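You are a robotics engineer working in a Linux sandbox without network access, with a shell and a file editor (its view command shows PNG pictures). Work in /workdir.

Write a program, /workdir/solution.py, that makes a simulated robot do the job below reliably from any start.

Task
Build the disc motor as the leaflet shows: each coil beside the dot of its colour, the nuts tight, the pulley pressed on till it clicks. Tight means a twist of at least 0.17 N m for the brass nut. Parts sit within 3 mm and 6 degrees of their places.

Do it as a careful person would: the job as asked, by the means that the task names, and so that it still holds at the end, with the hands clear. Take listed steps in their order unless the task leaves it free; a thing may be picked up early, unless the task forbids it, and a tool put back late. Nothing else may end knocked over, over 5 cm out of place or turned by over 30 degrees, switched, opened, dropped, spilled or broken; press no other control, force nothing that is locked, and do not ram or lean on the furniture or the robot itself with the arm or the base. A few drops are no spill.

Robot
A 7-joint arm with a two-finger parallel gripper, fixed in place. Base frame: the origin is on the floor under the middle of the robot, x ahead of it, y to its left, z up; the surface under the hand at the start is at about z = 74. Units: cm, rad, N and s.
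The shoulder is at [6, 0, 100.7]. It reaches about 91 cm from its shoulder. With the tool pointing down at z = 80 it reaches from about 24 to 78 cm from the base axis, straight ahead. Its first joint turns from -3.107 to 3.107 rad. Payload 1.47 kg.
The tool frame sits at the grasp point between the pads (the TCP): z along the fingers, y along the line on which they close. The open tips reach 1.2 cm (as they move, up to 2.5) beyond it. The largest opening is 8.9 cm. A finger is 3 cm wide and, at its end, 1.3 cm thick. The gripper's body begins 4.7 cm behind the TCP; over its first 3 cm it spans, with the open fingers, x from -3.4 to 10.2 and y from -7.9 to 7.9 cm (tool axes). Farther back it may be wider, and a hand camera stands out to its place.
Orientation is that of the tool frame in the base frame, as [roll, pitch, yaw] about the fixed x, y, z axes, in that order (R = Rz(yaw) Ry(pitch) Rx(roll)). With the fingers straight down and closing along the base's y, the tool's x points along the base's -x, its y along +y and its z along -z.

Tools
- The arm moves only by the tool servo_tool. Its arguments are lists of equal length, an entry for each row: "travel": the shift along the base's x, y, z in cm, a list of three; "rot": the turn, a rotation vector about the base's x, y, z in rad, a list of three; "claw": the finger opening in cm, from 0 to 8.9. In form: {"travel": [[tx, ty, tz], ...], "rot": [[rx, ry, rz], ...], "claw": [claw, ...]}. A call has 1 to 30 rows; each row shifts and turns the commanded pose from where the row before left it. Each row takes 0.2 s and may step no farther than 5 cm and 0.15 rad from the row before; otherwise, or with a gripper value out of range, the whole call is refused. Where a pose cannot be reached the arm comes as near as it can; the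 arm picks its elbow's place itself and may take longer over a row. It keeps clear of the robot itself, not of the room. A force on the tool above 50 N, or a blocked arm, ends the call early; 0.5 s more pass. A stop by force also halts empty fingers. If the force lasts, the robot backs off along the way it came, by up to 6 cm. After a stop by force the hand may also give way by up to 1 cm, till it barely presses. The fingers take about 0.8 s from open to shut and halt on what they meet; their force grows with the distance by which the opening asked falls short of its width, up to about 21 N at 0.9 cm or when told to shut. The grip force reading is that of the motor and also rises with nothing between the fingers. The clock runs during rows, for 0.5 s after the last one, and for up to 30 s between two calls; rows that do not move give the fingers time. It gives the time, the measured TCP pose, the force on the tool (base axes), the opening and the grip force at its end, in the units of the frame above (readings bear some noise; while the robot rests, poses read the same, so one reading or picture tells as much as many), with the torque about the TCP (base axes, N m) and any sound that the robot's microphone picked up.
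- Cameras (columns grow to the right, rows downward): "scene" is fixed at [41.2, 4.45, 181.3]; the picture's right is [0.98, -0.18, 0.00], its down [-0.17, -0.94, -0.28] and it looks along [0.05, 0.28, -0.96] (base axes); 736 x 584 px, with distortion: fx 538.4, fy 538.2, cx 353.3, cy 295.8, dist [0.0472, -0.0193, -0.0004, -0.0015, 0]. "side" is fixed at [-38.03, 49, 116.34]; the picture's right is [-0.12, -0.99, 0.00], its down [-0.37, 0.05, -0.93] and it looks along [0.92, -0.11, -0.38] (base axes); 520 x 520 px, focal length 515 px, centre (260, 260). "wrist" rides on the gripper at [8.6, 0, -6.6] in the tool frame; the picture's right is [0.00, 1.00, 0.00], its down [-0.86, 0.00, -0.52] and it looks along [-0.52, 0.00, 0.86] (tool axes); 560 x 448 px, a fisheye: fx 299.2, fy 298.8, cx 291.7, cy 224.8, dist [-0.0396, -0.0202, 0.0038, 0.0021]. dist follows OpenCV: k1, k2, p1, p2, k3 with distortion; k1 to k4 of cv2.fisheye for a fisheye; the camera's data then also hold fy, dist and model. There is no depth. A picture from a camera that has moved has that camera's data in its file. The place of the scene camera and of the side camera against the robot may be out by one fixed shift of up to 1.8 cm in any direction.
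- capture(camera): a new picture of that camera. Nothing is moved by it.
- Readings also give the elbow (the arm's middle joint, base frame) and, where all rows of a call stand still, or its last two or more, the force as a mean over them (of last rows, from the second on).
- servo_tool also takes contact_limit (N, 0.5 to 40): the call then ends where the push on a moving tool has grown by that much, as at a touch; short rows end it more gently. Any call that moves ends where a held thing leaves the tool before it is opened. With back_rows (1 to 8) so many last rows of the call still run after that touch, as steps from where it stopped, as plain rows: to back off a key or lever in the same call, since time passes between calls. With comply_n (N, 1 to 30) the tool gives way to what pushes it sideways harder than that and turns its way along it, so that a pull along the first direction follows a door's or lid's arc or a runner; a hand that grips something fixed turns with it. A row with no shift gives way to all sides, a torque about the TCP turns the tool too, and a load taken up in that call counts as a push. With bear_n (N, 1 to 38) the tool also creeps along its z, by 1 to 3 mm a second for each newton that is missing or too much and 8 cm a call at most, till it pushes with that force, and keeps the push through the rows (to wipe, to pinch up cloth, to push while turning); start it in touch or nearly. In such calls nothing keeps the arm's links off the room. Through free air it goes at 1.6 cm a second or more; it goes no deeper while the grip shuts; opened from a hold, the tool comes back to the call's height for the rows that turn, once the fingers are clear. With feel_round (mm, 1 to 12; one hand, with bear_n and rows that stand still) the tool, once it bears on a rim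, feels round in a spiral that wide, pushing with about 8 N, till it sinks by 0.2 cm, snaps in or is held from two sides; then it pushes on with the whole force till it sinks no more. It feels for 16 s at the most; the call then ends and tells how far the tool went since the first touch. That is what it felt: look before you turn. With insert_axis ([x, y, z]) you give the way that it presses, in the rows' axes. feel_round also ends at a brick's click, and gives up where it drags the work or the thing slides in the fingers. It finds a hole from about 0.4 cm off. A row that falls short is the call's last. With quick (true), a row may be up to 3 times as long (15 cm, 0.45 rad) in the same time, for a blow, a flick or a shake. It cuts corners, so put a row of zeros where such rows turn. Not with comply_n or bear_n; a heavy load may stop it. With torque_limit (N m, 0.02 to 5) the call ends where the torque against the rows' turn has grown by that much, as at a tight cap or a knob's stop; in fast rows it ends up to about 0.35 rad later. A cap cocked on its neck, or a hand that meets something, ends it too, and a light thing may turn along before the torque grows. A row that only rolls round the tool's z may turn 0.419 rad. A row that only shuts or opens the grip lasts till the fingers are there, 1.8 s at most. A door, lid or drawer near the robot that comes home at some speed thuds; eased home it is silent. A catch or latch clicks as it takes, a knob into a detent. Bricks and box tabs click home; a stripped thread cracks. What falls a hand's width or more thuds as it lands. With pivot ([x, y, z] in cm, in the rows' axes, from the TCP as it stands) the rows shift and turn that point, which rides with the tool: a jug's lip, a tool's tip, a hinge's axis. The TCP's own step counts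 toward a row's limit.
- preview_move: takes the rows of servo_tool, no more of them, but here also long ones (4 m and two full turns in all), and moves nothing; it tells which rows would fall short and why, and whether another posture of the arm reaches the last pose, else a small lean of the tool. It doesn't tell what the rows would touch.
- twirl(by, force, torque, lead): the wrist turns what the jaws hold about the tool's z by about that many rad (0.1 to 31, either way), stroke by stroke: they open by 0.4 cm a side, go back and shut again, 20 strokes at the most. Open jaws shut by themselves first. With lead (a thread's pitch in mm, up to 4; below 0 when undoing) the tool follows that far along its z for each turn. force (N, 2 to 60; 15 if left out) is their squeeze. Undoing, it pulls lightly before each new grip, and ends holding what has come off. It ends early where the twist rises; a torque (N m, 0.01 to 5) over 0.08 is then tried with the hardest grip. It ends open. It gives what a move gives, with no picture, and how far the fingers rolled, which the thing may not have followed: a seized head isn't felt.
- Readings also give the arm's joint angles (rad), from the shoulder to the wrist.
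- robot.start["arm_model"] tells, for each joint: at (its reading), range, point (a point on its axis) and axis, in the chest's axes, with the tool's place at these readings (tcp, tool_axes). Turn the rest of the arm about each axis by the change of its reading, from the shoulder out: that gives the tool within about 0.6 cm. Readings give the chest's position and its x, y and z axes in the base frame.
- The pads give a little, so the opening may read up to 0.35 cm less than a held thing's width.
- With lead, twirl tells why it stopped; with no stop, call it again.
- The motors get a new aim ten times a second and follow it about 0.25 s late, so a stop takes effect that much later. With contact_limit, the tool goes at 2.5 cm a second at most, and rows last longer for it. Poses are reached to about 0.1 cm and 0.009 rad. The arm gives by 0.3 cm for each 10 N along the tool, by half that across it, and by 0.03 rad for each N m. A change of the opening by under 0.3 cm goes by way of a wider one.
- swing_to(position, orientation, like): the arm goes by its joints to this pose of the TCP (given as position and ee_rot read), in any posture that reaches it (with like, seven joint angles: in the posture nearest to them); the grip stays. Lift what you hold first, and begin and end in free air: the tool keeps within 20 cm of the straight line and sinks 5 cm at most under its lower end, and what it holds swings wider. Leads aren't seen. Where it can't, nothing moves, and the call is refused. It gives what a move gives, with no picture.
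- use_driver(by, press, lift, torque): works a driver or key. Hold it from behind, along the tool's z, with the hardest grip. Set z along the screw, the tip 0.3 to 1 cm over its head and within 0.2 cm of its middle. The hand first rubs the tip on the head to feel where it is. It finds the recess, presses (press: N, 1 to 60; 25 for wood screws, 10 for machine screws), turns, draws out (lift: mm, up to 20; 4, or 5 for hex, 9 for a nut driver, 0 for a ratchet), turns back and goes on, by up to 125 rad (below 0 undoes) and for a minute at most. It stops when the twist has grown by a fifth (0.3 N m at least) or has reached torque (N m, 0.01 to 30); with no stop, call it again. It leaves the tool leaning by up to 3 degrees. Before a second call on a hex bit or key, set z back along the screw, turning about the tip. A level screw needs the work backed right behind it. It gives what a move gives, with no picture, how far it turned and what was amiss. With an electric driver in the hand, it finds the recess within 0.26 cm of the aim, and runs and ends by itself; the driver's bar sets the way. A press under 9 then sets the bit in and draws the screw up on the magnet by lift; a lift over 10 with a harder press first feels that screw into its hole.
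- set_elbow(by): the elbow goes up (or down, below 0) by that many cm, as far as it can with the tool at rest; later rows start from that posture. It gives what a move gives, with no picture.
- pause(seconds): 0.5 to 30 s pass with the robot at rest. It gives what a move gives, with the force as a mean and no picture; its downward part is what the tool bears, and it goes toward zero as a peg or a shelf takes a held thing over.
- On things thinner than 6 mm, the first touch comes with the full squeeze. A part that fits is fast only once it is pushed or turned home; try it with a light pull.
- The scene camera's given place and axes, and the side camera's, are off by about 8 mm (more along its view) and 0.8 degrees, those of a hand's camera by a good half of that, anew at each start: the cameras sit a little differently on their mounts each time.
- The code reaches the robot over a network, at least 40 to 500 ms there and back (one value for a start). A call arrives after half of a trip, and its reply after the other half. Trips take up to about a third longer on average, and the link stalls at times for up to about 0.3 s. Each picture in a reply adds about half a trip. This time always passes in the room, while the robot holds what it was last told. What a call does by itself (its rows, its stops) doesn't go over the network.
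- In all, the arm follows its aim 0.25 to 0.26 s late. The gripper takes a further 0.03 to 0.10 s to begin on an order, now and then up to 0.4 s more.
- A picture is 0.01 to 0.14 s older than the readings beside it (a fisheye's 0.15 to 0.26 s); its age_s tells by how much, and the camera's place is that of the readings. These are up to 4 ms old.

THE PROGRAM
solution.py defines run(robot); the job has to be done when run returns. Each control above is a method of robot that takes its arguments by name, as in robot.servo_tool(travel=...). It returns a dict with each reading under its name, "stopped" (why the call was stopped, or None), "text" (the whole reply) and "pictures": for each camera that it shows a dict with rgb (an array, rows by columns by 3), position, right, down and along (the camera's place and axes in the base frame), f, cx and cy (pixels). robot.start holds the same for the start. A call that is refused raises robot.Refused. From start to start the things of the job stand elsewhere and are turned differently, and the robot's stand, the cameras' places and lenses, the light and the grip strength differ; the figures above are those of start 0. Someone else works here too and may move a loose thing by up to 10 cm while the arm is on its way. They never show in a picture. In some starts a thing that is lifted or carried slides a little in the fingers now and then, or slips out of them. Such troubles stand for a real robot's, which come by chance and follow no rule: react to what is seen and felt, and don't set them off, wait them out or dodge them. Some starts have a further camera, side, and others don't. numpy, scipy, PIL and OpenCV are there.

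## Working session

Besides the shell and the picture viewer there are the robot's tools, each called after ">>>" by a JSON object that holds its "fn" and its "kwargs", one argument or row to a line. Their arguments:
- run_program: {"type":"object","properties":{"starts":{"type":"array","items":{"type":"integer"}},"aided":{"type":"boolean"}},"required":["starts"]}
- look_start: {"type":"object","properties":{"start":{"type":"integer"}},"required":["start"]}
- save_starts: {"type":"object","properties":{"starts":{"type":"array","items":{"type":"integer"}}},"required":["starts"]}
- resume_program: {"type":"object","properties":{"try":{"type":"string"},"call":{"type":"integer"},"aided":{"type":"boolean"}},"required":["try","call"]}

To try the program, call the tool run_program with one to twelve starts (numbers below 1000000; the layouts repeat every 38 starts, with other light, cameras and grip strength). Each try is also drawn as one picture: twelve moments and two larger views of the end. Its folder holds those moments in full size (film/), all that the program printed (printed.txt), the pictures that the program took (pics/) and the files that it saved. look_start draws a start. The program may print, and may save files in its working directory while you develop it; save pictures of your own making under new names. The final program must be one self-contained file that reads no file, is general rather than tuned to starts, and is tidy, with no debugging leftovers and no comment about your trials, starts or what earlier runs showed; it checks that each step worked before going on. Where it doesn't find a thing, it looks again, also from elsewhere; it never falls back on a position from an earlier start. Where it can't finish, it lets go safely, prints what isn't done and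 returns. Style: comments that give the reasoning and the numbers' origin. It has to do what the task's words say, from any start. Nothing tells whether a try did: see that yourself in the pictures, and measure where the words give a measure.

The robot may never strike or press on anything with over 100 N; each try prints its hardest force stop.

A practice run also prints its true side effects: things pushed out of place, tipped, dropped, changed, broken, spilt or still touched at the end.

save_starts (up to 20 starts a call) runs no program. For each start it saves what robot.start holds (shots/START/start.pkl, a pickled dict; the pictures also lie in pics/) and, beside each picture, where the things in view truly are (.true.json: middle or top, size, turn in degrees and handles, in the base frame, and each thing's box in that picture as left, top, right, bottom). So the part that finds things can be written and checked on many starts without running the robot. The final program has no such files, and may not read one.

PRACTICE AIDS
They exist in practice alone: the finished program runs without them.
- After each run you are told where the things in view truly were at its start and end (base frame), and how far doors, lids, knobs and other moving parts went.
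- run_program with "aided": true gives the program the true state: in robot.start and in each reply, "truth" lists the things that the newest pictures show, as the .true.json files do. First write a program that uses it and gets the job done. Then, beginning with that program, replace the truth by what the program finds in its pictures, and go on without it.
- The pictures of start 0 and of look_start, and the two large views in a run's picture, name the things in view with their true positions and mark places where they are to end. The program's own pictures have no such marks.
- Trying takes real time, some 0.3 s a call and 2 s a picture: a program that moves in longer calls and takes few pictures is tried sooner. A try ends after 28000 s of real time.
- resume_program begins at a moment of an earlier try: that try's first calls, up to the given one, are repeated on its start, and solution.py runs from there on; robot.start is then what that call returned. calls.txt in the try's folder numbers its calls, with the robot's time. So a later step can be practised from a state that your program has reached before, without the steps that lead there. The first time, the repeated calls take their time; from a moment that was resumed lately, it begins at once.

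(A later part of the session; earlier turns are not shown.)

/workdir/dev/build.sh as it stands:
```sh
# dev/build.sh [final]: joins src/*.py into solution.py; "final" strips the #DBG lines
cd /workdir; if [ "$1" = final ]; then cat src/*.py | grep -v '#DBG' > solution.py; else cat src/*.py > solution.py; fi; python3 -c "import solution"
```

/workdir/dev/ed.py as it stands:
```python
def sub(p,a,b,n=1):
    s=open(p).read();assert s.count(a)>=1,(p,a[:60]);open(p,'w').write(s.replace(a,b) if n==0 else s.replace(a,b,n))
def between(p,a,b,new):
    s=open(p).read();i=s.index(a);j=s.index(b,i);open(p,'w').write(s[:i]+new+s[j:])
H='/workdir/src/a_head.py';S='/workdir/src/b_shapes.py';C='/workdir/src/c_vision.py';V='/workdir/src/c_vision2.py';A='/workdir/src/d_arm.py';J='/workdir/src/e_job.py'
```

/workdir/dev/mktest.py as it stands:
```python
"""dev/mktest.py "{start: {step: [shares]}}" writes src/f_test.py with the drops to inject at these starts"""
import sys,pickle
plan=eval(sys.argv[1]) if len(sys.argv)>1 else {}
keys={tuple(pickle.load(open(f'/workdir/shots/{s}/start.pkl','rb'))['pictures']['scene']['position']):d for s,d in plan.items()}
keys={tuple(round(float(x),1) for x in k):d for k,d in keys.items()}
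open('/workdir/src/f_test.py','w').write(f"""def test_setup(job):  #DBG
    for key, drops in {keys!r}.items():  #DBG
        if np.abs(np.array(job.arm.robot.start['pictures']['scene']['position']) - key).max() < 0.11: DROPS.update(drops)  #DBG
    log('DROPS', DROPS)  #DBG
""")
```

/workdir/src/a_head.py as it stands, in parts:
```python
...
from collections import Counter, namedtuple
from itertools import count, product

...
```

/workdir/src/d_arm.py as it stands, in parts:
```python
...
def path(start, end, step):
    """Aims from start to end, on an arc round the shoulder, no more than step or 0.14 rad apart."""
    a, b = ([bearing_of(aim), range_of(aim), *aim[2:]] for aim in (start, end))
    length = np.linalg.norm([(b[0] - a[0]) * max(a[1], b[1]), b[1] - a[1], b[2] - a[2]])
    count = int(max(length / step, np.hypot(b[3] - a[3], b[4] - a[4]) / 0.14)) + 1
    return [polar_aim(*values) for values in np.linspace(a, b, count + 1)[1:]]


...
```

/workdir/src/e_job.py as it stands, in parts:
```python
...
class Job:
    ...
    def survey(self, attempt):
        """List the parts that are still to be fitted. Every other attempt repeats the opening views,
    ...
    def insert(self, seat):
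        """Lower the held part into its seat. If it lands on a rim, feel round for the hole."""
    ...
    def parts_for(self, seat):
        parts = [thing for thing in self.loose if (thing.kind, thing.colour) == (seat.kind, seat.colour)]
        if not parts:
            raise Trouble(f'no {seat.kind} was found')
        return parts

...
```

```bash
cd /workdir; sed -n 431,860p src/e_job.py
```

```text
        return plan

    def pick(self, thing, plan):
        """Grip the thing and measure how it sits in the hand."""
        arm = self.arm
        log('PICK', thing.kind, thing.colour, thing.position)  #DBG
        if plan is None:
            raise Trouble(f'the {thing.kind} is out of reach')
        rise = thing.skin[:, 2].max() - lowest(plan.aim, finger_boxes(plan.width))
        arm.claw = max(plan.opening, min(arm.claw, plan.opening + 1))
        self.travel(within_reach(raised(plan.aim, rise + 1.8)))
        arm.grip(plan.opening)
        # The thing may have been moved while the arm was on its way, so the last look is from close by.
        seen, views, others = Thing(thing.kind, thing.pose), [arm.look()], self.things(thing)
        score = settle(seen, views, others, 0.8)
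        log('hover', thing.kind, score, scores(thing, views, others)[0], seen.position - thing.position)  #DBG
        if score < CONVINCING[thing.kind] * (1 if thing.upright else 0.6):
            self.loose.remove(thing)
            raise Trouble(f'the {thing.kind} is not where it was')
        aim = plan.aim
        # A fallen part was measured from four sides, which one view outweighs only by a clear gain.
        if thing.upright or score > scores(thing, views, others)[0] + 0.12:
            aim, thing.pose = aim + [*seen.position - thing.position, 0, 0], seen.pose
        self.loose.remove(thing)
        self.fumbled.append(aim)
        if arm.move(raised(aim, rise + 0.8), aim, step=0.45, contact_limit=5) and arm.aim[2] > aim[2] + 0.25:
            raise Trouble(f'the fingers met something on the way down to the {thing.kind}')
        arm.grip(0)
        if abs(arm.gap - plan.width) > 0.35:
            arm.grip(plan.opening)
            raise Trouble(f'the fingers missed the {thing.kind}')
        self.fumbled.pop()
        view = arm.look()
        # The fingers have pushed it into their middle.
        closing = view.hand[:3, 1]
        thing.pose = make_pose(closing * (closing @ (view.hand[:3, 3] - thing.middle))) @ thing.pose
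        before = thing.position.copy()  #DBG
        if thing.upright:
            score = settle(thing, [view], self.things(), 0.3)
        self.held, self.grasp, self.width = thing, np.linalg.inv(view.hand) @ thing.pose, arm.gap
        log('gripped', score, thing.position - before, 'in hand', self.grasp[:3, 3])  #DBG
        if not thing.upright:
            self.check_held(view)
        if thing.kind in TWO_ENDED and way_to_rest(thing.kind, -self.grasp[:3, 2])[0] < self.rest[0]:
            self.grasp = Thing(thing.kind, self.grasp).flipped().pose

    @property
    def rest(self):
        return way_to_rest(self.held.kind, self.grasp[:3, 2])

    def check_grip(self):
        if self.held and self.arm.gap < self.width - 0.6:
            kind, self.held = self.held.kind, None
            raise Trouble(f'the {kind} slipped out of the fingers')

    def check_held(self, view):
        """Measure how the part sits now: it can slide along the pads and pitch between them."""
        self.check_grip()
        thing, (across, closing, along) = self.held, view.hand[:3, :3].T
        thing.pose, others = view.hand @ self.grasp, self.things()
        known = scores(thing, [view], others)[0]
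        steps = lattice(np.linspace(-0.8, 0.8, 17), np.linspace(-0.8, 0.8, 17))
        shifts, pads = steps @ [across, along], apply(view.hand, [0, 0, finger_tip(self.width) - 0.5])
        tries = [(0, Thing(thing.kind, thing.pose))]
        for pitch in np.linspace(-0.3, 0.3, 13):
            guess = Thing(thing.kind, make_pose(pads, pitch * closing) @ make_pose(-pads) @ thing.pose)
            result = scores(guess, [view], others, shifts, coarse=True) - 0.05 * np.hypot(*steps.T)
            guess.pose[:3, 3] += shifts[result.argmax()]
            tries.append((result.max() - 0.1 * abs(pitch), guess))
        freedoms = [[*0.1 * across, 0, 0, 0], [*0.1 * along, 0, 0, 0], [*0.03 * closing, 0, 0, 0],
                    [0, 0, 0, *0.05 * closing], [0, 0, 0, *0.05 * (thing.kind == 'plate') * UP]]
        guesses = [tries[0][1], max(tries, key=lambda pair: pair[0])[1]]
        near, far = (fit(guess, [view], others, freedoms) for guess in guesses)
        best = guesses[int(far > near + 0.05)]
        grasp = np.linalg.inv(view.hand) @ best.pose; log('held', thing.kind, known, near, far, grasp[:3, 3] - self.grasp[:3, 3], np.degrees(Rotation.from_matrix(grasp[:3, :3] @ self.grasp[:3, :3].T).as_rotvec()))  #DBG
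        # One view tells distance less well than the bench did, so only a clear gain counts.
        if scores(best, [view], others)[0] > known + 0.12:
            thing.pose, self.grasp = best.pose, np.linalg.inv(view.hand) @ best.pose

    def aim_for(self, position, yaw):
        """The aim at which the held part rests on a surface at position, upright if it can."""
        held, tilt = Thing(self.held.kind, self.grasp), self.rest[1]
        height = -((held.skin - held.middle) @ hand_pose([0, 0, 0, 0, tilt])[2, :3]).min()
        return aim_with(held.middle, position + height * UP, yaw, tilt)

    def release(self, spare):
        """Open a little, and rise until the tips are above the part."""
        arm, thing = self.arm, self.held
        thing.pose, self.held = arm.hand @ self.grasp, None
        arm.grip(self.width + spare)
        rise = thing.skin[:, 2].max() + 2.0 - lowest(arm.aim, finger_boxes(arm.gap))
        arm.move(raised(arm.aim, rise), step=1.0)

    def plan_drop(self, position, yaws):
        """Of these yaws, the one that leaves the most room when the fingers open, and that room."""
        arm, points, boxes = self.arm, self.obstacles(), finger_boxes(self.width + 0.7) + BODY
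        plans = []
        for yaw in yaws:
            aim = self.aim_for(position, yaw)
            if reachable(aim) and reachable(raised(aim, 8)):
                room = clearance(aim, boxes, points)
                turn = abs(yaw - bearing_of(position) - arm.aim[3] + bearing_of(arm.aim))
                plans.append((min(room, 1.0) - 0.03 * turn, yaw, room))
        log('plan_drop', np.array(max(plans, default=[0])))  #DBG
        return max(plans)[1:] if plans else (yaws[len(yaws) // 2], -1)

    def free_spot(self, keep_off):
        """A place nearby, in easy reach, with room to put the held part down and grip it anew."""
        (lean, tilt), boxes = self.rest, finger_boxes(5) + BODY
        points = np.vstack([self.obstacles(), *keep_off])
        spots = [polar_aim(self.facing + bearing, distance, self.table, 0, 0)[:3]
                 for bearing, distance in lattice(np.arange(-1.3, 1.1, 0.04), range(40, 65, 2))]
        spots = np.array([spot for spot in spots if self.on_bench(spot, 1)])
        rooms = cKDTree(points[:, :2]).query(spots[:, :2])[0] - self.held.shape.radius

        def merit(spot, room):
            # A part that has to lie first needs room for the steep grasp that rights it.
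            aims = [np.array([*spot + 2.5 * UP, bearing_of(spot), t]) for t in (tilt, *STEEPEST * bool(lean))]
            hand = min(clearance(aim, boxes, points) if reachable(aim) and reachable(raised(aim, 8)) else -3
                       for aim in aims)
            return min(room, 6) + 3 * min(room, hand, 1.2) - 0.1 * np.linalg.norm(spot - self.arm.aim[:3])

        return max(zip(spots, rooms), key=lambda pair: merit(*pair))[0]

    def set_down(self, keep_off=()):
        """Put the held part on the bench. If it has to lie, it is pointed at the shoulder, which
        suits the steep grasp that rights it."""
        arm, thing, spot = self.arm, self.held, self.free_spot(keep_off)
        log('SET DOWN', thing.kind, spot, self.rest)  #DBG
        by_its_ends, (lean, tilt) = abs(self.grasp[1, 2]) > 0.7, self.rest
        rolls = [-TAU / 4, TAU / 4] if by_its_ends else [0] if lean or abs(tilt) > 0.3 else ROLLS
        yaw, _ = self.plan_drop(spot, bearing_of(spot) + np.array(rolls))
        self.travel(self.aim_for(spot + 1.5 * UP, yaw))
        self.check_held(arm.look())
        arm.move(self.aim_for(spot + 0.7 * UP, yaw), self.aim_for(spot - 0.5 * UP, yaw), step=0.2, contact_limit=3)
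        self.check_grip()
        self.release(1.0)
        if lean_of(thing.pose) < 0.1:
            thing.pose = make_pose([*thing.position[:2], self.table], yaw_of(thing.pose) * UP)
            self.loose.append(thing)
            return thing
        arm.move(within_reach(raised(arm.aim, 4)))
        thing = self.examine(thing.kind, thing.colour, thing.middle)
        if thing is None:
            raise Trouble('the part did not stay where it was put')
        return thing

    def hook_nearer(self, plate):
        """Draw in a plate whose boss is out of reach, with the shut tips in its nearest window."""
        arm, tip = self.arm, [-1.5, 0, finger_tip(0)]
        yaw, tilt = bearing_of(plate.position), 0.85

        def at_window(rise):
            window = min(apply(plate.pose, [(*p, 0) for p in WINDOWS]), key=range_of)
            return aim_with(tip, window + rise * UP, yaw, tilt)

        arm.claw = 0
        self.travel(within_reach(at_window(2.5)))
        if settle(plate, [arm.look()], self.things(), 0.8) < CONVINCING['plate']:
            raise Trouble('the plate is not where it was')
        arm.move(at_window(1.0), at_window(-0.2), step=0.2, contact_limit=3)
        pull = range_of(plate.position) - 80
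        arm.move(polar_aim(bearing_of(arm.aim), range_of(arm.aim) - pull, *arm.aim[2:]), step=0.5)
        arm.move(raised(arm.aim, 5))
        plate.pose = make_pose(-(pull - 0.8) * heading(yaw)) @ plate.pose
        view = arm.look()
        spin(plate, [view], self.things(), np.linspace(-0.5, 0.5, 11))
        if settle(plate, [view], self.things(), 2) < CONVINCING['plate']:
            raise Trouble('the plate did not follow the fingers')

    # ------------------------------------------------------------ the stator

    def farthest_stud(self, shift=0):
        return max(range_of(stud + shift) for stud in apply(self.stator.pose, [(*p, 0) for p in STUDS]))

    def bring_stator_within_reach(self):
        """Nuts need the hand upright over each stud. If one is too far, slide the stator nearer."""
        for _ in range(3):
            if self.farthest_stud() < 69.5:  # the upright hand reaches 70 cm where sleeves enter
                return
            start = self.stator.position.copy()
            shifts = [next((d * way for d in np.arange(1, 20, 0.5) if self.farthest_stud(d * way) < 68), 20 * way)
                      for way in map(heading, bearing_of(start) + np.pi + np.linspace(-0.8, 0.8, 9))]

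            def room(shift, thing):
                track = np.linspace(start, start + shift, 9)[1:, :2]
                return cKDTree(thing.skin[:, :2]).query(track)[0].min() - self.stator.shape.radius

            def bother(shift):
                crowding = [max(2 - room(shift, t), 0) * (1 if t in self.loose else 3) for t in self.things(self.stator)]
                return sum(crowding) + 0.3 * np.linalg.norm(shift)

            shift = min(shifts, key=bother)
            log('PULL', shift, [(t.kind, round(room(shift, t), 1)) for t in self.things(self.stator) if room(shift, t) < 4])  #DBG
            for thing in [thing for thing in self.loose if room(shift, thing) < 1.0]:
                self.pick(thing, self.plan_grasp(thing))
                self.set_down([self.stator.skin + shift])
            self.pull_stator(shift)

    def pull_stator(self, shift):
        """Pulled by its leading pole, the stator follows without turning much."""
        def pole_aim():
            pole = max(apply(self.stator.pose, [(*p, 2.6) for p in POLES]), key=lambda p: p @ shift)
            across = np.arctan2(*(pole - self.stator.position)[1::-1]) + TAU / 4
            yaw = bearing_of(pole) + wrap(across - bearing_of(pole), np.pi)
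            return aim_with([0, 0, finger_tip(1.4)], pole, yaw, 0)

        arm = self.arm
        arm.claw = 2.8
        self.travel(raised(pole_aim(), 4))
        self.check_stator(arm.look())
        if arm.move(raised(pole_aim(), 2.5), pole_aim(), step=0.45, contact_limit=5):
            raise Trouble('the fingers met something on the way down to the pole')
        arm.grip(0)
        start = arm.hand[:3, 3] * [1, 1, 0]
        arm.move(arm.aim + [*shift, 0, 0], step=0.6)
        end = arm.hand[:3, 3] * [1, 1, 0]
        arm.grip(2.8)
        arm.move(raised(arm.aim, 9))
        view = arm.look()
        # The pole has come along with the hand; the stator may have swung round it.
        guesses = [Thing('stator', make_pose(end, turn * UP) @ make_pose(-start) @ self.stator.pose)
                   for turn in np.linspace(-0.8, 0.8, 55)]
        self.stator = max(guesses, key=lambda guess: slide(guess, [view], (), 0.6, 0.2))
        self.check_stator(view)

    # ------------------------------------------------------------ fitting parts

    def yaws_for(self, seat):
        bearing = bearing_of(self.seat_position(seat, 0))
        if seat.kind == 'nut':  # wound up, ready for the first stroke
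            return np.array([bearing + STROKE / 2])
        if seat.kind == 'plate':  # one of the three ways in which its holes meet the studs
            twist = yaw_of(hand_pose(self.arm.aim) @ self.grasp) - self.arm.aim[3]
            rolls = wrap(yaw_of(self.stator.pose) - twist + np.arange(3) * TAU / 3 - bearing)
            return bearing + rolls[np.abs(rolls) < ROLL_LIMIT - 0.1]
        return bearing + ROLLS

    def take(self, thing, seat):
        """Get the part into the hand in a grasp that suits its seat, by way of the bench if need be."""
        for _ in range(6):
            plan = self.plan_grasp(thing)
            if plan is None and thing.kind == 'plate' and thing.upright:
                self.hook_nearer(thing)
                plan = self.plan_grasp(thing)
            self.pick(thing, plan)
            if plan.plain:
                return
            # Tall parts leave room for a tilted hand at their seats, and stand poorly on the bench.
            if seat.kind in ('shaft', 'sleeve') and self.rest[0] == 0:
                if self.plan_drop(self.seat_position(seat, seat.height), self.yaws_for(seat))[1] > 0.3:
                    return
            thing = self.set_down()
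        raise Trouble(f'the {seat.name} could not be set upright')

    def above_seat(self, height):
        """How far the held part's foot stands above this height on the stator."""
        self.check_grip()
        return (self.arm.hand @ self.grasp)[2, 3] - self.table - height

    def insert(self, seat):
        """Lower the held part into its seat. If it lands on a rim, feel round for the hole."""
        arm, height = self.arm, THREAD if seat.kind == 'nut' else seat.height
        # The fingers land on the plate's boss 0.3 cm before the upper bearing is home.
        home = 0.55 if seat.name == 'upper bearing' else 0.25
        # A part's height in the hand may be misjudged by 0.4 cm, but a rim would hold it higher still.
        past_the_rim = np.clip((seat.entry - height) / 2, home, 0.55)
        # Parts slide home with less than 8 N; the pulley's catch takes about 10 N.
        force, beyond = {'nut': (4, 0.45), 'pulley': (14, 0.9)}.get(seat.kind, (8, 0.45))
        yaw, _ = self.plan_drop(self.seat_position(seat, height), self.yaws_for(seat))

        def at(level):
            return self.aim_for(self.seat_position(seat, level), yaw)

        self.travel(at(seat.entry + 1.2))
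        for _ in range(2):
            # Part and stator are measured in the same picture, so the camera's errors cancel.
            view = arm.look()
            self.check_held(view)
            self.check_stator(view)
            yaw = min(self.yaws_for(seat), key=lambda y: abs(y - yaw)) if seat.kind == 'plate' else yaw
            arm.move(at(seat.entry + 0.3), at(height - beyond), step=0.3, contact_limit=force)
            log('lowered', self.above_seat(height))  #DBG
            if self.above_seat(height) > home and 'snap' not in arm.sounds:
                arm.rows([arm.aim] * 2, bear_n=10, feel_round=4, insert_axis=[0, 0, -1])
                arm.catch_up(yaw)
                log('felt', self.above_seat(height))  #DBG
            if self.above_seat(height) < past_the_rim or 'snap' in arm.sounds:
                return
            if arm.move(raised(arm.aim, -self.above_seat(seat.entry + 1.2)), step=0.45, contact_limit=8):
                self.release(0.7)  # it is stuck, and more pull would lift the stator
                break
        raise Trouble(f'the {seat.name} did not go home')

    def screw_on(self):
        """Spin the nut down in long strokes of the wrist, then let twirl tighten it."""
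        arm, start = self.arm, self.arm.aim.copy()
        # 0.24 N m leaves a margin over the 0.17 asked for. A weak grip slips on the nut before that.
        torques = [0.24, 0.21, 0.19]
        for stroke in range(14):  # the 6 mm of thread take 7 strokes
            if stroke:
                arm.grip(self.width + 0.9)
                arm.rows(list(np.linspace(arm.aim, [*arm.aim[:3], *start[3:]], 14)[1:]))
                arm.grip(0)
                if abs(arm.gap - self.width) > 0.3:
                    break
            low = raised(arm.aim, -PITCH * STROKE / TAU)
            if arm.rows([low, *np.linspace(low, low - [0, 0, 0, STROKE, 0], 14)[1:]], torque_limit=0.1):
                reply = arm.note(arm.robot.twirl(by=1.5, lead=10 * PITCH, torque=torques[0]))
                arm.catch_up()
                log('twirl', torques[0], reply['stopped'])  #DBG
                if 'torque asked' in (reply['stopped'] or ''):
                    return
                torques = torques[1:] or torques
        self.release(0.9)
        raise Trouble('the nut did not get tight')

    def press(self, seat, gap, force):
        """Push the seated part home with the finger tips; tells how far it then stands proud."""
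        arm, top = self.arm, seat.height + SHAPES[seat.kind].height

        def at(level):
            return aim_with([0, 0, finger_tip(gap)], self.seat_position(seat, level), arm.aim[3], 0)

        arm.claw = max(arm.claw, 2.5)
        self.travel(at(seat.entry + 2.5))
        arm.grip(gap)
        arm.move(at(top + 0.8), at(top - 0.3 - 0.03 * force), step=0.2, contact_limit=force)
        proud = arm.hand[2, 3] - finger_tip(gap) - self.table - top
        log('pressed', proud)  #DBG
        arm.move(at(seat.entry + 2.5), step=1.0)
        arm.grip(4.5)
        return proud

    def sits_in(self, thing, seat):
        """Whether a part that slipped or was let go is in this seat already, a nut on its thread."""
        offset = thing.position - self.seat_position(seat, seat.height)
        slack = {'nut': THREAD - seat.height, 'pulley': 0.5}.get(seat.kind, 0)
        return lean_of(thing.pose) < 0.1 and np.hypot(*offset[:2]) < 0.3 and offset[2] < slack + 0.2

    def verify(self, seat):
        """The part's edges must show where the leaflet has it."""
        view = self.arm.look()
        self.track_stator(view, self.seated(seat))
        seen = self.seated(seat); log('VERIFY', seat.name, settle(seen, [view], self.things(), 0.4), seen.position - self.seated(seat).position)  #DBG
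        if not still_there(self.seated(seat), [view], self.things()):
            raise Trouble(f'the {seat.name} does not show in its place')

    def parts_for(self, seat):
        parts = [thing for thing in self.loose if (thing.kind, thing.colour) == (seat.kind, seat.colour)]
        if not parts:
            raise Trouble(f'no {seat.kind} was found')
        return parts

    def fit_part(self, seat):
        log('SEAT', seat.name, seat.colour)  #DBG
        self.step = self.seats.index(seat)  #DBG
        # What lies on or by the motor goes first, as it may be in the way of the others.
        thing = min(self.parts_for(seat), key=lambda thing: np.linalg.norm(thing.position - self.stator.position))
        if not self.sits_in(thing, seat):
            self.take(thing, seat)
            self.insert(seat)
        elif seat.kind == 'nut':
            thing.pose = make_pose(thing.position)
            self.pick(thing, self.plan_grasp(thing, [STROKE / 2]))
        else:
            self.loose.remove(thing)
            self.travel(np.array([*self.seat_position(seat, 14), bearing_of(thing.position), 0]))
        if seat.kind == 'nut':
            self.screw_on()
        if self.held:
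            self.release(1.3 if seat.kind == 'nut' else 0.7)
        # 1.7 cm leaves the shaft free between the fingers.
        if seat.name == 'upper bearing' and self.press(seat, 1.7, 5) > 0.25:
            raise Trouble('the upper bearing stands proud')
        if seat.kind == 'pulley' and 'snap' not in self.arm.sounds:
            self.press(seat, 0, 20)
            if 'snap' not in self.arm.sounds:
                raise Trouble('the pulley did not click')
        self.verify(seat)
        seat.done, self.arm.sounds, self.searched, self.fumbled = True, '', [], []

    def let_go(self):
        """Put down what the hand still holds after trouble."""
        if self.held and self.arm.gap < self.width - 0.6:
            self.held = None
        if self.held:
            self.set_down()

    def build(self):
        """Work through the leaflet. After trouble, put down what is held and look everything over."""
        surveyed, attempts = False, count()
        for seat in self.seats:
            TRIES = 8 + len(DROPS.get(self.seats.index(seat), ()))  #DBG
            if self.seats.index(seat) > DROPS.get('last', 99): return  #DBG
            for _ in range(TRIES):
                try:
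                    if not surveyed:
                        self.let_go()
                        self.survey(next(attempts))
                        self.parts_for(seat)
                        surveyed, attempts = True, count()
                    if seat is self.seats[0]:
                        self.bring_stator_within_reach()
                    self.fit_part(seat)
                    break
                except (Trouble, self.arm.robot.Refused) as trouble:
                    print(f'{seat.name}: {str(trouble)[:70]}')
                    log('TROUBLE', trouble, 'at', self.arm.reply['clock'])  #DBG
                    if surveyed:
                        self.last_seen, surveyed = self.arm.hand[:3, 3], False
            else:
                return


DROPS = {}  #DBG
def run(robot):
    global LOG, DUMP; LOG = open('log.txt', 'w'); DUMP = open('looks.pkl', 'wb'); t0 = time.time()  #DBG
    job = Job(robot)
    job.step = -1; test_setup(job)  #DBG
    job.build()
    for step in (job.let_go, job.withdraw):
        try:
            step()
        except (Trouble, robot.Refused) as trouble:
            print(f'At the end: {trouble}')
    job.arm.look(); log('real', time.time() - t0)  #DBG
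    left = [seat.name for seat in job.seats if not seat.done]
    print('Not done: ' + ', '.join(left) if left else 'The motor is built.')
```

```bash
cd /workdir; cat src/c_vision.py
```

```text
# ---------------------------------------------------------------- seeing

# The wrist camera's nominal place on the tool: right, down, along and position as columns.
MOUNT = np.array([[0, -0.8559, -0.517, 8.63],
                  [1, 0, 0, 0],
                  [0, -0.517, 0.8559, -6.58],
                  [0, 0, 0, 1]])


def finger_tip(gap):
    """How far the tips reach beyond the TCP: they swing on 5.5 cm links, 1.2 open, 2.5 shut."""
    return np.sqrt(5.5 ** 2 - (gap / 2 - 0.9) ** 2) - 3.0


def finger_boxes(gap):
    """Tip, back and knuckle of both fingers as x, y and z spans in the tool frame."""
    tip = finger_tip(gap)
    steps = ((0.9, 1.6, 0), (1.4, 4.2, 1.4), (3.5, 9.0, 4.2))  # thickness; from, to behind the tip
    return [((-1.55, 1.55), sorted((s * gap / 2, s * (gap / 2 + thick))), (tip - back, tip - front))
            for s in (-1, 1) for thick, back, front in steps]


def sample(image, pixels):
    pixels = np.asarray(pixels, np.float32)
    flat = pixels.reshape(-1, pixels.shape[-2], 2)
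    values = cv2.remap(image, flat, None, cv2.INTER_LINEAR, borderMode=cv2.BORDER_CONSTANT)
    return values.reshape(pixels.shape[:-1] + image.shape[2:])


def tints(rgb):
    """Redness, blueness and brightness: the logarithms of red / green, blue / green and green."""
    red, green, blue = np.moveaxis(np.log(rgb + 5), -1, 0)
    return np.stack([red - green, blue - green, green], -1)


class View:
    """One picture of the wrist camera, with the hand's pose at that moment."""

    def __init__(self, picture, position, gap, mount):
        self.lens = np.array([picture['f'], picture['fy'], picture['cx'], picture['cy']])
        self.bend = picture['dist']
        # The picture's axes carry more digits than the tool's reading.
        axes = np.transpose([picture['right'], picture['down'], picture['along']])
        self.hand = make_pose(position)
        self.hand[:3, :3] = Rotation.from_matrix(axes @ MOUNT[:3, :3].T).as_matrix()
        self.gap = gap
        self.rgb = cv2.GaussianBlur(picture['rgb'].astype(np.float32), (0, 0), 0.6)
        self.ridges = self._ridges()
        self.haze = cv2.GaussianBlur(self.ridges, (0, 0), 1.6)  # for searching on a coarse grid
        self.news = np.ones(self.rgb.shape[:2], np.float32)
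        self.set_mount(mount)

    def set_mount(self, mount):
        self.camera = self.hand @ mount
        self.eye = self.camera[:3, 3]
        self.free = self._free()

    def project(self, points, camera=None):
        camera = self.camera if camera is None else camera
        q = (points - camera[:3, 3]) @ camera[:3, :3]
        r = np.hypot(q[..., 0], q[..., 1]) + 1e-9
        angle = np.minimum(np.arctan2(r, q[..., 2]), 1.4)
        a, k = angle * angle, self.bend
        scale = angle * (1 + a * (k[0] + a * (k[1] + a * (k[2] + a * k[3])))) / r
        return q[..., :2] * scale[..., None] * self.lens[:2] + self.lens[2:]

    def set_mat(self, mat):
        """Express the colours against the bench mat, which cancels colour cast and exposure."""
        self.tints = tints(self.rgb)
        plain = (np.abs(self.tints[..., :2] - mat).max(2) < 0.04) & (self.free > 0)
        self.tints -= np.float32([*mat, np.median(self.tints[plain if plain.any() else self.free > 0, 2])])

    def set_news(self, earlier):
        """Mark what has changed since a picture from the same place, to within 2 pixels."""
        near = np.ones((5, 5), np.uint8)
        excess = np.maximum(self.tints - cv2.dilate(earlier.tints, near), cv2.erode(earlier.tints, near) - self.tints)
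        self.news = (excess > [0.05, 0.05, 0.15]).any(2).astype(np.float32)

    def has_tone(self, tones):
        return np.max([cv2.inRange(self.tints, *np.transpose(TONES[tone])) for tone in tones], 0) / np.float32(255)

    def silhouette(self, thing):
        mask = np.zeros(self.free.shape, np.uint8)
        for hull in thing.shape.hulls:
            outline = np.rint(8 * self.project(apply(thing.pose, hull))).astype(np.int32)
            cv2.fillConvexPoly(mask, cv2.convexHull(outline), 1, shift=3)
        return mask

    def _free(self):
        """1 where the picture shows the room: not the lens's black rim, the fingers or the palm."""
        free = np.zeros(self.rgb.shape[:2], np.uint8)
        cv2.circle(free, tuple(self.lens[2:].astype(int)), 275, 1, -1)
        free[:3], free[385:], free[:, :3], free[:, -3:] = 0, 0, 0, 0
        for box in finger_boxes(self.gap):
            points = lattice(*np.linspace(*np.transpose(box), 5).T)
            outline = self.project(apply(self.hand, points))
            cv2.fillConvexPoly(free, cv2.convexHull(np.rint(outline).astype(np.int32)), 0)
        return cv2.erode(free, np.ones((5, 5), np.uint8)).astype(np.float32)

    def _ridges(self):
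        """Edge direction at twice its angle, of length near 1 on the crest of a clear edge."""
        light = cv2.GaussianBlur(np.log(self.rgb + 30), (0, 0), 0.6)
        gx, gy = (cv2.Scharr(light, -1, *d) / 32 for d in ((1, 0), (0, 1)))
        xx, yy, xy = (gx * gx).mean(2), (gy * gy).mean(2), (gx * gy).mean(2)
        crest = cv2.dilate(xx + yy, np.ones((3, 3), np.uint8))
        return np.dstack([xx - yy, 2 * xy]) / (crest + 0.015 ** 2)[..., None]

    def edges(self, thing, others=()):
        """The thing's edge points that nothing known hides (own frame), and their normals here."""
        eye = thing.local(self.eye)
        points, tangents = thing.shape.edges(eye)
        shown = ~thing.shape.hides(points, eye)
        world = apply(thing.pose, points)
        for other in others:
            if other is not thing and other.kind != 'leaflet' and apart(other, thing) < 10:
                shown &= ~other.shape.hides(other.local(world), other.local(self.eye))
        points, tangents = points[shown], tangents[shown]
        along = (self.project(apply(thing.pose, points + 0.01 * tangents))
                 - self.project(apply(thing.pose, points)))
        along /= np.linalg.norm(along, axis=1, keepdims=True) + 1e-12
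        return points, along[:, ::-1] * [1, -1]

    def agreement(self, pixels, normals, coarse=False):
        """How well the picture's edges at these pixels run as expected, from -1 to 1."""
        ridges = sample(self.haze if coarse else self.ridges, pixels)
        nx, ny = normals.T
        return ridges[..., 0] * (nx * nx - ny * ny) + ridges[..., 1] * 2 * nx * ny

    def snap_to_edges(self, pixels, normals, reach):
        """The nearest good edge along each normal, to a fraction of a pixel, and its weight."""
        steps = np.arange(-reach - 1, reach + 1.01, 0.25)
        line = pixels[:, None] + steps[:, None] * normals[:, None]
        profile = sample(self.rgb, line)
        slope = np.linalg.norm(profile[:, 6:] - profile[:, :-6], axis=2)
        steps, left, middle, right = steps[4:-4], slope[:, :-2], slope[:, 1:-1], slope[:, 2:]
        merit = np.sqrt(middle) * np.exp(-(steps / reach) ** 2) * (middle >= np.maximum(left, right))
        best = np.arange(len(pixels)), merit.argmax(1)
        shift = 0.125 * (left - right)[best] / np.minimum((left - 2 * middle + right)[best], -1e-6)
        found = pixels + normals * (steps[best[1]] + np.clip(shift, -0.25, 0.25))[:, None]
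        weight = np.clip(2 * self.agreement(found, normals) - 0.4, 0, 1)
        return found, weight * (sample(self.free, found) > 0.99) * (merit[best] > 0)


def tally(thing, views, others, shifts, coarse):
    """Summed edge agreement and number of edge points in view, for each shift of the thing."""
    shifts = np.asarray(shifts, float)
    total, count = np.zeros((2, len(shifts)))
    for view in views:
        points, normals = view.edges(thing, others)
        if len(points):
            pixels = view.project(apply(thing.pose, points) + shifts[:, None])
            free = sample(view.free, pixels)
            total += (view.agreement(pixels, normals, coarse) * free).sum(1)
            count += free.sum(1)
    return total, count


def scores(thing, views, others=(), shifts=((0, 0, 0),), coarse=False):
    """Mean edge agreement, 0 to 1. Ten blank points are added so that a few lucky ones don't count."""
    total, count = tally(thing, views, others, shifts, coarse)
    return total / (count + 10)


def evidence(thing, views, others, shifts=((0, 0, 0),), coarse=False):
    """Agreement beyond chance. Unlike the mean it grows with each further edge that is explained."""
    total, count = tally(thing, views, others, shifts, coarse)
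    return total - (0.08 if coarse else 0.2) * count


def lattice(*axes):
    return np.stack(np.meshgrid(*axes), -1).reshape(-1, len(axes))


def slide(thing, views, others, span, step):
    """Move the thing to its best place on a level grid."""
    axis = np.arange(-span, span + step / 2, step)
    shifts = lattice(axis, axis, [0])
    result = scores(thing, views, others, shifts, coarse=True)
    thing.pose = make_pose(shifts[result.argmax()]) @ thing.pose
    return result.max()


def spin(thing, views, others, turns):
    """Turn the thing about the vertical by the best of these angles."""
    poses = [nudged(thing.pose, [0, 0, 0, 0, 0, turn]) for turn in turns]
    result = [scores(Thing(thing.kind, pose), views, others, coarse=True)[0] for pose in poses]
    thing.pose = poses[int(np.argmax(result))]
    return max(result)


def match_edges(thing, view, others, reach):
    points, normals = view.edges(thing, others)
    if not len(points):
        return points, normals, normals, np.zeros(0)
    return (points, normals,
            *view.snap_to_edges(view.project(apply(thing.pose, points)), normals, reach))


def fit(thing, views, others, freedoms, reaches=(3, 2, 1.5)):
    """Refine the pose on the edges. Each row of freedoms is a step (see nudged) of likely size."""
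    freedoms, start = np.asarray(freedoms, float), thing.pose
    amounts = np.zeros(len(freedoms))
    for reach in reaches:
        matches = [(view, *match_edges(thing, view, others, reach)) for view in views]

        def misfit(amounts):
            pose = nudged(start, amounts @ freedoms)
            return np.concatenate([0.4 * amounts] + [
                weight * ((view.project(apply(pose, points)) - found) * normals).sum(1)
                for view, points, normals, found, weight in matches])

        amounts = least_squares(misfit, amounts, loss='cauchy', f_scale=0.3 * reach, max_nfev=12).x
        thing.pose = nudged(start, amounts @ freedoms)
    return scores(thing, views, others)[0]


LEVEL = np.diag([0.5, 0.5, 0, 0, 0, 0])[:2]
LEVEL_AND_YAW = np.diag([0.5, 0.5, 0, 0, 0, 0.1])[[0, 1, 5]]
ANY_WAY = np.diag([0.5, 0.5, 0.5, 0.2, 0.2, 0.2])


def calibrate(stator, views):
    """The camera's true mount, fitted together with the stator's pose on views from all round."""
    copies = [Thing('stator', stator.pose) for _ in views]
    for copy, view in zip(copies, views):
        slide(copy, [view], (), 2.0, 0.2)
        fit(copy, [view], (), np.diag([0.5, 0.5, 0.5, 0.02, 0.02, 0.05]), (6, 4, 3, 2))
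    start, x = stator.pose, np.zeros(10)
    likely = np.array([0.5, 0.5, 0.5, 0.012, 0.012, 0.012, 2, 2, 1, 0.1])

    def unpack(x):
        x = x * likely
        return MOUNT @ make_pose(x[:3], x[3:6]), nudged(start, [*x[6:9], 0, 0, x[9]])

    for reach in (1.5, 2, 1.5, 1.5):
        matches = [(view, *match_edges(copy, view, (), reach)) for copy, view in zip(copies, views)]

        def misfit(x):
            mount, pose = unpack(x)
            return np.concatenate([0.4 * x] + [
                weight * ((view.project(apply(pose, points), view.hand @ mount) - found) * normals).sum(1)
                for view, points, normals, found, weight in matches])

        x = least_squares(misfit, least_squares(misfit, x).x, loss='cauchy', f_scale=0.4).x
        mount, stator.pose = unpack(x)
        for copy, view in zip(copies, views):
            copy.pose = stator.pose
            view.set_mount(mount)
    return mount
```

```bash
cd /workdir; cat src/c_vision2.py
```

```text
# Spans of redness, blueness and brightness against the mat. Neutral grey has a redness near 0.11.
TONES = {
    'red': ((0.45, 9), (-0.4, 0.15), (-9, 9)),
    'yellow': ((-0.05, 0.5), (-9, -0.25), (-9, 9)),
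    'blue': ((-9, 0.2), (0.17, 9), (-9, 9)),
    'copper': ((0.35, 9), (-9, -0.2), (-9, 9)),
    'green': ((-9, -0.05), (-9, -0.15), (-9, 9)),
    'brass': ((0.08, 0.5), (-9, -0.25), (-9, 9)),
    'bright brass': ((0.07, 0.45), (-0.8, 0), (-0.5, 9)),  # its top can glare almost white
    'grey': ((0.045, 0.25), (-0.13, 0.08), (-9, 9)),
    'black': ((-0.15, 0.3), (-0.2, 0.2), (-9, -0.4)),
    'teal': ((-0.6, -0.07), (-0.12, 0.12), (-9, 9)),
    'cream': ((0.08, 0.35), (-0.4, -0.06), (-0.2, 9)),
    'paper': ((0.07, 0.3), (-0.25, 0.02), (-0.1, 9)),
    'mat': ((-0.05, 0.05), (-0.05, 0.05), (-0.7, 9)),
}
COLOURS = ('red', 'yellow', 'blue')

# kind: tone and height of its broadest face, grid for the search, turn after which it looks alike
FACES = {
    'stator': ('grey', DECK, 0.6, 0), 'rack': ('cream', 1.15, 0.5, TAU / 2),
    'leaflet': ('paper', 2.5, 1.0, TAU), 'plate': ('teal', 0.4, 0.6, TAU / 3),
    'rotor': ('grey', 0.7, 0.5, 0), 'coil': (None, 2.4, 0.25, 0), 'pulley': ('red', 1.6, 0.25, 0),
    'nut': ('bright brass', 1.95, 0.25, 0), 'bearing': ('grey', 1.2, 0.25, 0),
    'sleeve': ('black', 5.2, 0.2, 0), 'shaft': ('grey', 8.2, 0.2, 0),
}
# Edge scores that count as the real thing: about two thirds of what each gives in a clear view.
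CONVINCING = {'stator': 0.3, 'rack': 0.4, 'leaflet': 0.3, 'plate': 0.22, 'rotor': 0.35, 'coil': 0.45,
              'pulley': 0.35, 'nut': 0.36, 'bearing': 0.27, 'sleeve': 0.33, 'shaft': 0.18}


def mat_tint(views):
    """The mat fills much of the views and is less red than floor, paper and metal."""
    values = np.vstack([tints(view.rgb[::4, ::4])[view.free[::4, ::4] > 0] for view in views])
    values = values[values[:, 2] > np.median(values[:, 2]) - 0.3, :2]
    mat = np.median(values[values[:, 0] < np.percentile(values[:, 0], 35)], 0)
    for _ in range(3):
        mat = np.median(values[np.abs(values - mat).max(1) < 0.04], 0)
    return mat


def share_of(images, views, points, doubt=0.02):
    """For each point, the mean of the views' images where they show it. Steep views count most;
    doubt is the weight of one more view that shows nothing."""
    total, weights = 0.0, doubt
    for image, view in zip(images, views):
        pixels = view.project(points)
        steepness = (view.eye - points)[..., 2] / np.linalg.norm(view.eye - points, axis=-1)
        weight = sample(view.free, pixels) * steepness ** 3
        total, weights = total + weight * sample(image, pixels), weights + weight
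    return (total / weights).astype(np.float32)


def tone_share(tone, views, points):
    return share_of([view.has_tone([tone]) for view in views], views, points)


def patch(thing, centre, radius, z):
    """Points on a small level circle of the thing."""
    return apply(thing.pose, np.array([[centre[0] + x, centre[1] + y, z]
                                       for x, y in around(radius, range(0, 360, 30))]))


def best_views(thing, views, count=4):
    middle = apply(thing.pose, [[0, 0, min(thing.shape.height, 5) / 2]])
    showing = [view for view in views if sample(view.free, view.project(middle))[0] > 0.5]
    return sorted(showing, key=lambda view: np.linalg.norm(view.eye - middle))[:count]


def blobs(kind, tone, views, centre, span, count):
    """Likely poses near centre: where the kind's outline is filled by its tone, and the rim isn't."""
    _, height, step, period = FACES[kind]
    shape = SHAPES[kind]

    def grid(half):
        axis = np.arange(-int(half / step), int(half / step) + 1) * step
        return np.stack(np.meshgrid(axis, axis, [0]), -1)[:, :, 0]

    places, near = grid(span) + centre, grid(shape.radius + 2)
    heights = (0.4, height / 2, height) if kind == 'sleeve' else (height,)
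    share = np.prod([tone_share(tone, views, places + z * UP) for z in heights], 0)
    turns = np.arange(0, period, 1.5 / shape.radius) if period else [0]
    x, y, r = shape.solids[np.abs(shape.solids[:, 4] - height) < 0.3, :3].T[:, :, None, None]
    responses = []
    for turn in turns:
        own = apply(make_pose(turn=-turn * UP), near)
        out = (np.hypot(own[..., 0] - x, own[..., 1] - y) - r).min(0)
        inside, rim = out < 0, (out > 0.3) & (out < 0.3 + 3 * step)
        responses.append(cv2.filter2D(share, -1, inside / inside.sum() - 0.8 * rim / rim.sum()))
        if kind == 'leaflet':  # it is set up to be read from the robot's side
            responses[-1] *= places @ heading(turn + TAU / 4) > 0.6 * np.hypot(places[..., 0], places[..., 1])
    best = np.max(responses, 0)
    poses = []
    while len(poses) < count and best.max() > 0.15:
        at = np.unravel_index(best.argmax(), best.shape)
        poses.append(make_pose(places[at], turns[np.argmax([r[at] for r in responses])] * UP))
        best[np.linalg.norm(places - places[at], axis=2) < np.clip(shape.radius, 1.5, 8)] = 0
    return poses


def settle(thing, views, others, span):
    """Search within span of the thing's supposed place, fit it there and return its edge score."""
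    turned = thing.shape.radius > 8
    slide(thing, views, others, span, max(0.1, span / 8))
    if turned:
        spin(thing, views, others, np.linspace(-1.2, 1.2, 13) / thing.shape.radius)
    return fit(thing, views, others, LEVEL_AND_YAW if turned else LEVEL)


def find_stator(views, table):
    """The stator, roughly: a grey disc, turned so that its green terminal block is in place."""
    found = []
    for pose in blobs('stator', 'grey', views, table * UP, 100, 4):
        stator = Thing('stator', pose)
        turns = np.arange(0, TAU, 0.05)
        block = np.array([[x, y, 2.8] for x in np.linspace(-2, 2, 9) for y in (-7.4, -8.0, -8.6)])
        points = np.array([apply(nudged(pose, [0, 0, 0, 0, 0, turn]), block) for turn in turns])
        green = tone_share('green', views, points).mean(1)
        stator.pose = nudged(pose, [0, 0, 0, 0, 0, np.angle((green ** 3 * np.exp(1j * turns)).sum())])
        showing = best_views(stator, views, 1)
        if showing:
            slide(stator, showing, (), 2.5, 0.25)
            spin(stator, showing, (), np.linspace(-0.3, 0.3, 21))
            score = settle(stator, showing, (), 1.0)
            found.append((score + green.max(), stator))
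    return max(found, key=lambda f: f[0])[1] if found else None


def find(kind, colour, views, centre, others):
    """The things of this kind that stand within 80 cm of centre, apart from the others; best first."""
    poses = blobs(kind, colour or FACES[kind][0], views, centre, 80, 40)
    if kind == 'shaft':  # its sides mirror the mat, so its holes in the rack are tried as well
        poses += [make_pose(apply(rack.pose, [x, 0, 0.1])) for rack in others if rack.kind == 'rack'
                  for x in RACK_HOLES]
    candidates = []
    for pose in poses:
        thing = Thing(kind, pose, colour)
        showing = best_views(thing, views)
        on_mat = showing and tone_share('mat', showing, patch(thing, (0, 0), thing.shape.radius + 3, 0)).mean() > 0.15
        if on_mat and np.hypot(*thing.position[:2]) < 105 and not overlaps(thing, others):
            thing.score = settle(thing, showing, others, 3 * FACES[kind][2])
            candidates.append(thing)
    found = []
    for thing in sorted(candidates, key=lambda thing: -thing.score):
        if thing.score > CONVINCING[kind] and not overlaps(thing, [*others, *found]):
            found.append(thing)
    log('find', kind, colour, [round(t.score, 2) for t in found], [round(t.score, 2) for t in candidates if t not in found and t.score > 0.15])  #DBG
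    return found


def still_there(thing, views, others):
    seen = Thing(thing.kind, thing.pose)
    score = settle(seen, best_views(seen, views), others, 0.4)
    return score > CONVINCING[thing.kind] and np.linalg.norm(seen.position - thing.position) < 0.35


def overlaps(thing, others):
    """Whether the thing's middle lies within something else; only the shaft belongs in the rack."""
    for other in others:
        if other is not thing and (thing.kind, other.kind) != ('shaft', 'rack'):
            x, y, r = other.shape.solids[:, :3].T
            middle = other.local(thing.position)
            if (np.hypot(middle[0] - x, middle[1] - y) < r + 0.5).any():
                return True
    return False



# ---------------------------------------------------------------- finding what has fallen

def tones_of(kind, colour):
    return {'coil': (colour, 'copper'), 'nut': ('brass',), 'bearing': ('grey', 'black'),
            'rotor': ('grey', 'black')}.get(kind, FACES[kind][:1])


def traces(kind, colour, view, others):
    """1 where the picture newly has the part's tone; 0.5 if a known thing there has it too."""
    tones = tones_of(kind, colour)
    known = np.zeros(view.free.shape, np.uint8)
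    for other in others:
        if other.kind != 'stator' and set(tones) & set(tones_of(other.kind, other.colour)):
            known |= view.silhouette(other)
    return view.has_tone(tones) * view.news * (1 - np.float32(0.5) * cv2.dilate(known, np.ones((5, 5), np.uint8)))


def peaks(places, strength, spacing, count):
    found, strength = [], strength.copy()
    while len(found) < count and strength.max() > 0.01:
        found.append((strength.max(), places.reshape(-1, 3)[strength.argmax()]))
        strength[np.linalg.norm(places - found[-1][1], axis=-1) < spacing] = 0
    return found


def unclaimed(places, things, margin):
    """1 for the places that lie outside all of the things."""
    result = np.ones(places.shape[:-1], np.float32)
    for thing in things:
        near = np.hypot(*np.moveaxis(places - thing.position, -1, 0)[:2]) < thing.shape.radius + margin
        local = thing.local(places[near])
        x, y, r, bottom, top = thing.shape.solids.T[:, :, None]
        inside = ((np.hypot(local[:, 0] - x, local[:, 1] - y) < r + margin)
                  & (local[:, 2] > bottom - margin) & (local[:, 2] < top + margin))
        result[near] *= ~inside.any(0)
    return result


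def spots_on_bench(kind, colour, views, centre, others, count):
    """Where something of this part's size covers the mat that none of the others accounts for."""
    shape, step = SHAPES[kind], 0.4
    axis = np.arange(-70, 70, step)
    places = (lattice(axis, axis, [min(shape.radius, shape.height / 2)]) + centre).reshape(len(axis), -1, 3)
    free = unclaimed(places, others, 0.6)
    covered = share_of([(1 - view.has_tone(['mat'])) * view.news for view in views], views, places) ** 2 * free
    toned = share_of([traces(kind, colour, view, others) for view in views], views, places)
    strength = cv2.GaussianBlur(covered * (1 + toned) / 2, (0, 0), 0.4 * shape.extent / step)
    reach = int((shape.extent + 3) / step)
    rim = np.hypot(*np.mgrid[-reach:reach + 1, -reach:reach + 1]) * step - shape.extent - 2
    rim = np.abs(rim) < 1
    return peaks(places, strength - cv2.filter2D(covered, -1, rim / rim.sum()), 2 * shape.extent, count)


def tone_in_space(kind, colour, views, foot, span, others):
    """Places in the free space over a point of the bench, and how much of a lump of this part's
    size and tone the views show there."""
    shape, step = SHAPES[kind], 0.4
    axis = np.arange(-span, span, step)
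    places = (lattice(axis, axis, np.arange(0.4, 12, step)) + foot).reshape(len(axis), len(axis), -1, 3)
    share = share_of([traces(kind, colour, view, others) for view in views], views, places, doubt=0.2)
    return places, gaussian_filter(share ** 3 * unclaimed(places, others, 0.2), 0.4 * shape.extent / step)


def attitudes(kind, resting):
    """The ways a part may be tipped, 15 degrees apart; on the open bench it stands or lies flat."""
    widest = 3 if SHAPES[kind].radius > 5 else 6 if kind in TWO_ENDED else 12
    for steps in range(0, widest + 1, 6 if resting else 1):
        lean = steps * TAU / 24
        for way in np.linspace(0, TAU, int(23.9 * np.sin(lean)) + 1, endpoint=False):
            for turn in np.arange(0, TAU / 3, 0.15) if kind == 'plate' else [0]:
                yield make_pose(turn=lean * heading(way)) @ make_pose(turn=turn * UP)


def contrast(thing, views):
    """By how much the part's tone fills its outline more than a band round it, from -1 to 1."""
    result = []
    for view in views:
        inside = view.silhouette(thing)
        band = cv2.dilate(inside, np.ones((15, 15), np.uint8)) - inside
        tone = view.has_tone(tones_of(thing.kind, thing.colour))
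        result.append(np.subtract(*[(tone * view.free * mask).sum() / ((view.free * mask).sum() + 20)
                                    for mask in (inside, band)]))
    return np.mean(result)


def convincing(thing, views):
    """Edges and colour make up for each other: bare steel has weak edges on the mat, which it
    mirrors, and no contrast on the steel of the motor."""
    return thing.score > 0.2 and thing.score / CONVINCING[thing.kind] + 2 * contrast(thing, views) > 2.1


def locate(kind, colour, centre, views, others, table, guesses):
    """The part near centre, in the attitude that best explains the edges and the colours.
    The guesses are poses that are tried besides those that the search brings up."""
    shape = SHAPES[kind]
    room = cKDTree(np.vstack([other.skin for other in others])).query(centre)[0]
    resting = room > shape.extent and centre[2] < table + 3
    others = [other for other in others if np.linalg.norm(other.middle - centre) < other.shape.extent + 10]
    # A pixel speaks for the part if it has its tone, unless all round it has that tone too.
    tones = [view.has_tone(tones_of(kind, colour)) for view in views]
    votes = [cv2.GaussianBlur(view.free * (tone - np.maximum(cv2.blur(tone, (99, 99)), 0.5)), (0, 0), 1.5)
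             for tone, view in zip(tones, views)]
    trust = 100 if 'grey' in tones_of(kind, colour) else 400  # bare steel mirrors the mat in places
    # A body's mean silhouette is a quarter of its surface.
    area = sum(TAU * r * (r + top - bottom) for _, _, r, bottom, top in shape.solids) / 4

    def best_shift(pose, span, step):
        thing, axis = Thing(kind, pose, colour), np.arange(-span, span + step / 2, step)
        gap = thing.skin[:, 2].min() - table
        if resting:
            thing.pose, shifts = nudged(pose, [0, 0, -gap, 0, 0, 0]), lattice(axis, axis, [0])
        else:  # the centre may be anywhere along a long part
            shifts = lattice(axis, axis, axis * max(1, shape.height / 3.5)) @ pose[:3, :3].T
            shifts = shifts[shifts[:, 2] >= min(-gap - 0.2, shifts[:, 2].max())]
        merit = evidence(thing, views, others, shifts, coarse=True)
        for vote, view in zip(votes, views):
            inside = cv2.findNonZero(view.silhouette(thing))
            if inside is not None:
                moved = view.project(thing.middle + shifts) - view.project(thing.middle)
                size = len(inside) / area * (np.linalg.norm(view.eye - centre) / view.lens[0]) ** 2
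                merit += trust * size * sample(vote, inside[::len(inside) // 150 + 1, 0] + moved[:, None]).mean(1)
        return merit.max(), make_pose(shifts[merit.argmax()]) @ thing.pose

    def best_poses(pose, turns, span, step):
        tries = [best_shift(pose @ make_pose(shape.middle) @ turn @ make_pose(-shape.middle), span, step)
                 for turn in turns]
        return [pose for _, pose in sorted(tries, key=lambda pair: -pair[0])]

    found = [Thing(kind, pose, colour) for pose in guesses if np.linalg.norm(apply(pose, shape.middle) - centre) < 3]
    grid = (max(2, 0.4 * shape.height), 0.2) if resting else (1.2, 0.3)
    for pose in best_poses(make_pose(centre - shape.middle), attitudes(kind, resting), *grid)[:5]:
        for angles, span in ((np.linspace(-0.14, 0.14, 5), 0.45), (np.linspace(-0.035, 0.035, 3), 0.2)):
            turns = [make_pose(turn=turn) for turn in lattice(angles, angles, angles if kind == 'plate' else [0])]
            pose = best_poses(pose, turns, span, span / 3)[0]
        found.append(Thing(kind, pose, colour))

    def merit(thing):
        thing.score = fit(thing, views, others, ANY_WAY)
        return evidence(thing, views, others)[0] + 0.3 * trust * len(views) * contrast(thing, views)

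    thing = max(found, key=merit)
    if kind in ('nut', 'pulley', 'shaft'):
        thing = max((thing, thing.flipped()), key=merit)
    log('locate', kind, centre, 'rest' * int(resting), [(round(t.score, 2), int(evidence(t, views, others)[0]), round(contrast(t, views), 2), int(np.degrees(lean_of(t.pose)))) for t in [thing] + found[-5:-2]], thing.middle, thing.pose[:3, 2])  #DBG
    if kind in TWO_ENDED and thing.pose[2, 2] < 0:
        thing = thing.flipped()
    if lean_of(thing.pose) < 0.15 and abs(thing.position[2] - table) < 0.3:
        thing.pose = make_pose([*thing.position[:2], table], yaw_of(thing.pose) * UP)
    thing.score = fit(thing, views, others, LEVEL_AND_YAW, (1.5,))
    return thing
```

```bash
cd /workdir; sed -i 's/^from itertools import count, product/from itertools import product/' src/a_head.py
python3 - <<'E'
import sys; sys.path.insert(0,'dev')
from ed import *
sub(J,"surveyed, attempts = False, count()","surveyed, attempts = False, 0")
sub(J,"""                        self.survey(next(attempts))
                        self.parts_for(seat)
                        surveyed, attempts = True, count()""","""                        attempts += 1
                        self.survey(attempts - 1)
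                        self.parts_for(seat)
                        surveyed, attempts = True, 0""")
E
python3 dev/mktest.py "{17:{7:[0.3,0.6,1,0.8],'last':7},27:{7:[0.9,0.7,0.5],'last':7},26:{2:[0.9],5:[0.8,1],'last':6},15:{13:[1],14:[0.8],17:[0.9]},3:{0:[1,0.8,0.5],1:[1,0.9],'last':2},6:{8:[0.5,0.9],'last':8},7:{9:[0.9,0.7,1],'last':9},8:{3:[0.95,0.85],4:[1],'last':5},10:{15:[0.9,1],17:[1,0.6]}}"; bash dev/build.sh; ls shots | tr '\n' ' '; cat dev/keep.sh; df -h /workdir | tail -1
```

```text
0 1 10 11 12 13 14 15 16 17 18 19 2 20 21 22 23 24 25 26 27 28 29 3 30 31 32 33 34 35 36 37 4 5 6 7 8 9 # copies the wrist pictures of runs into keep/, where a restart doesn't remove them
cd /workdir; for r in "$@"; do mkdir -p keep/$(basename $r); cp -n runs/$(basename $r)/pics/*_wrist.png keep/$(basename $r)/; done
/dev/vda        252G  2.0G   80G   3% /
```

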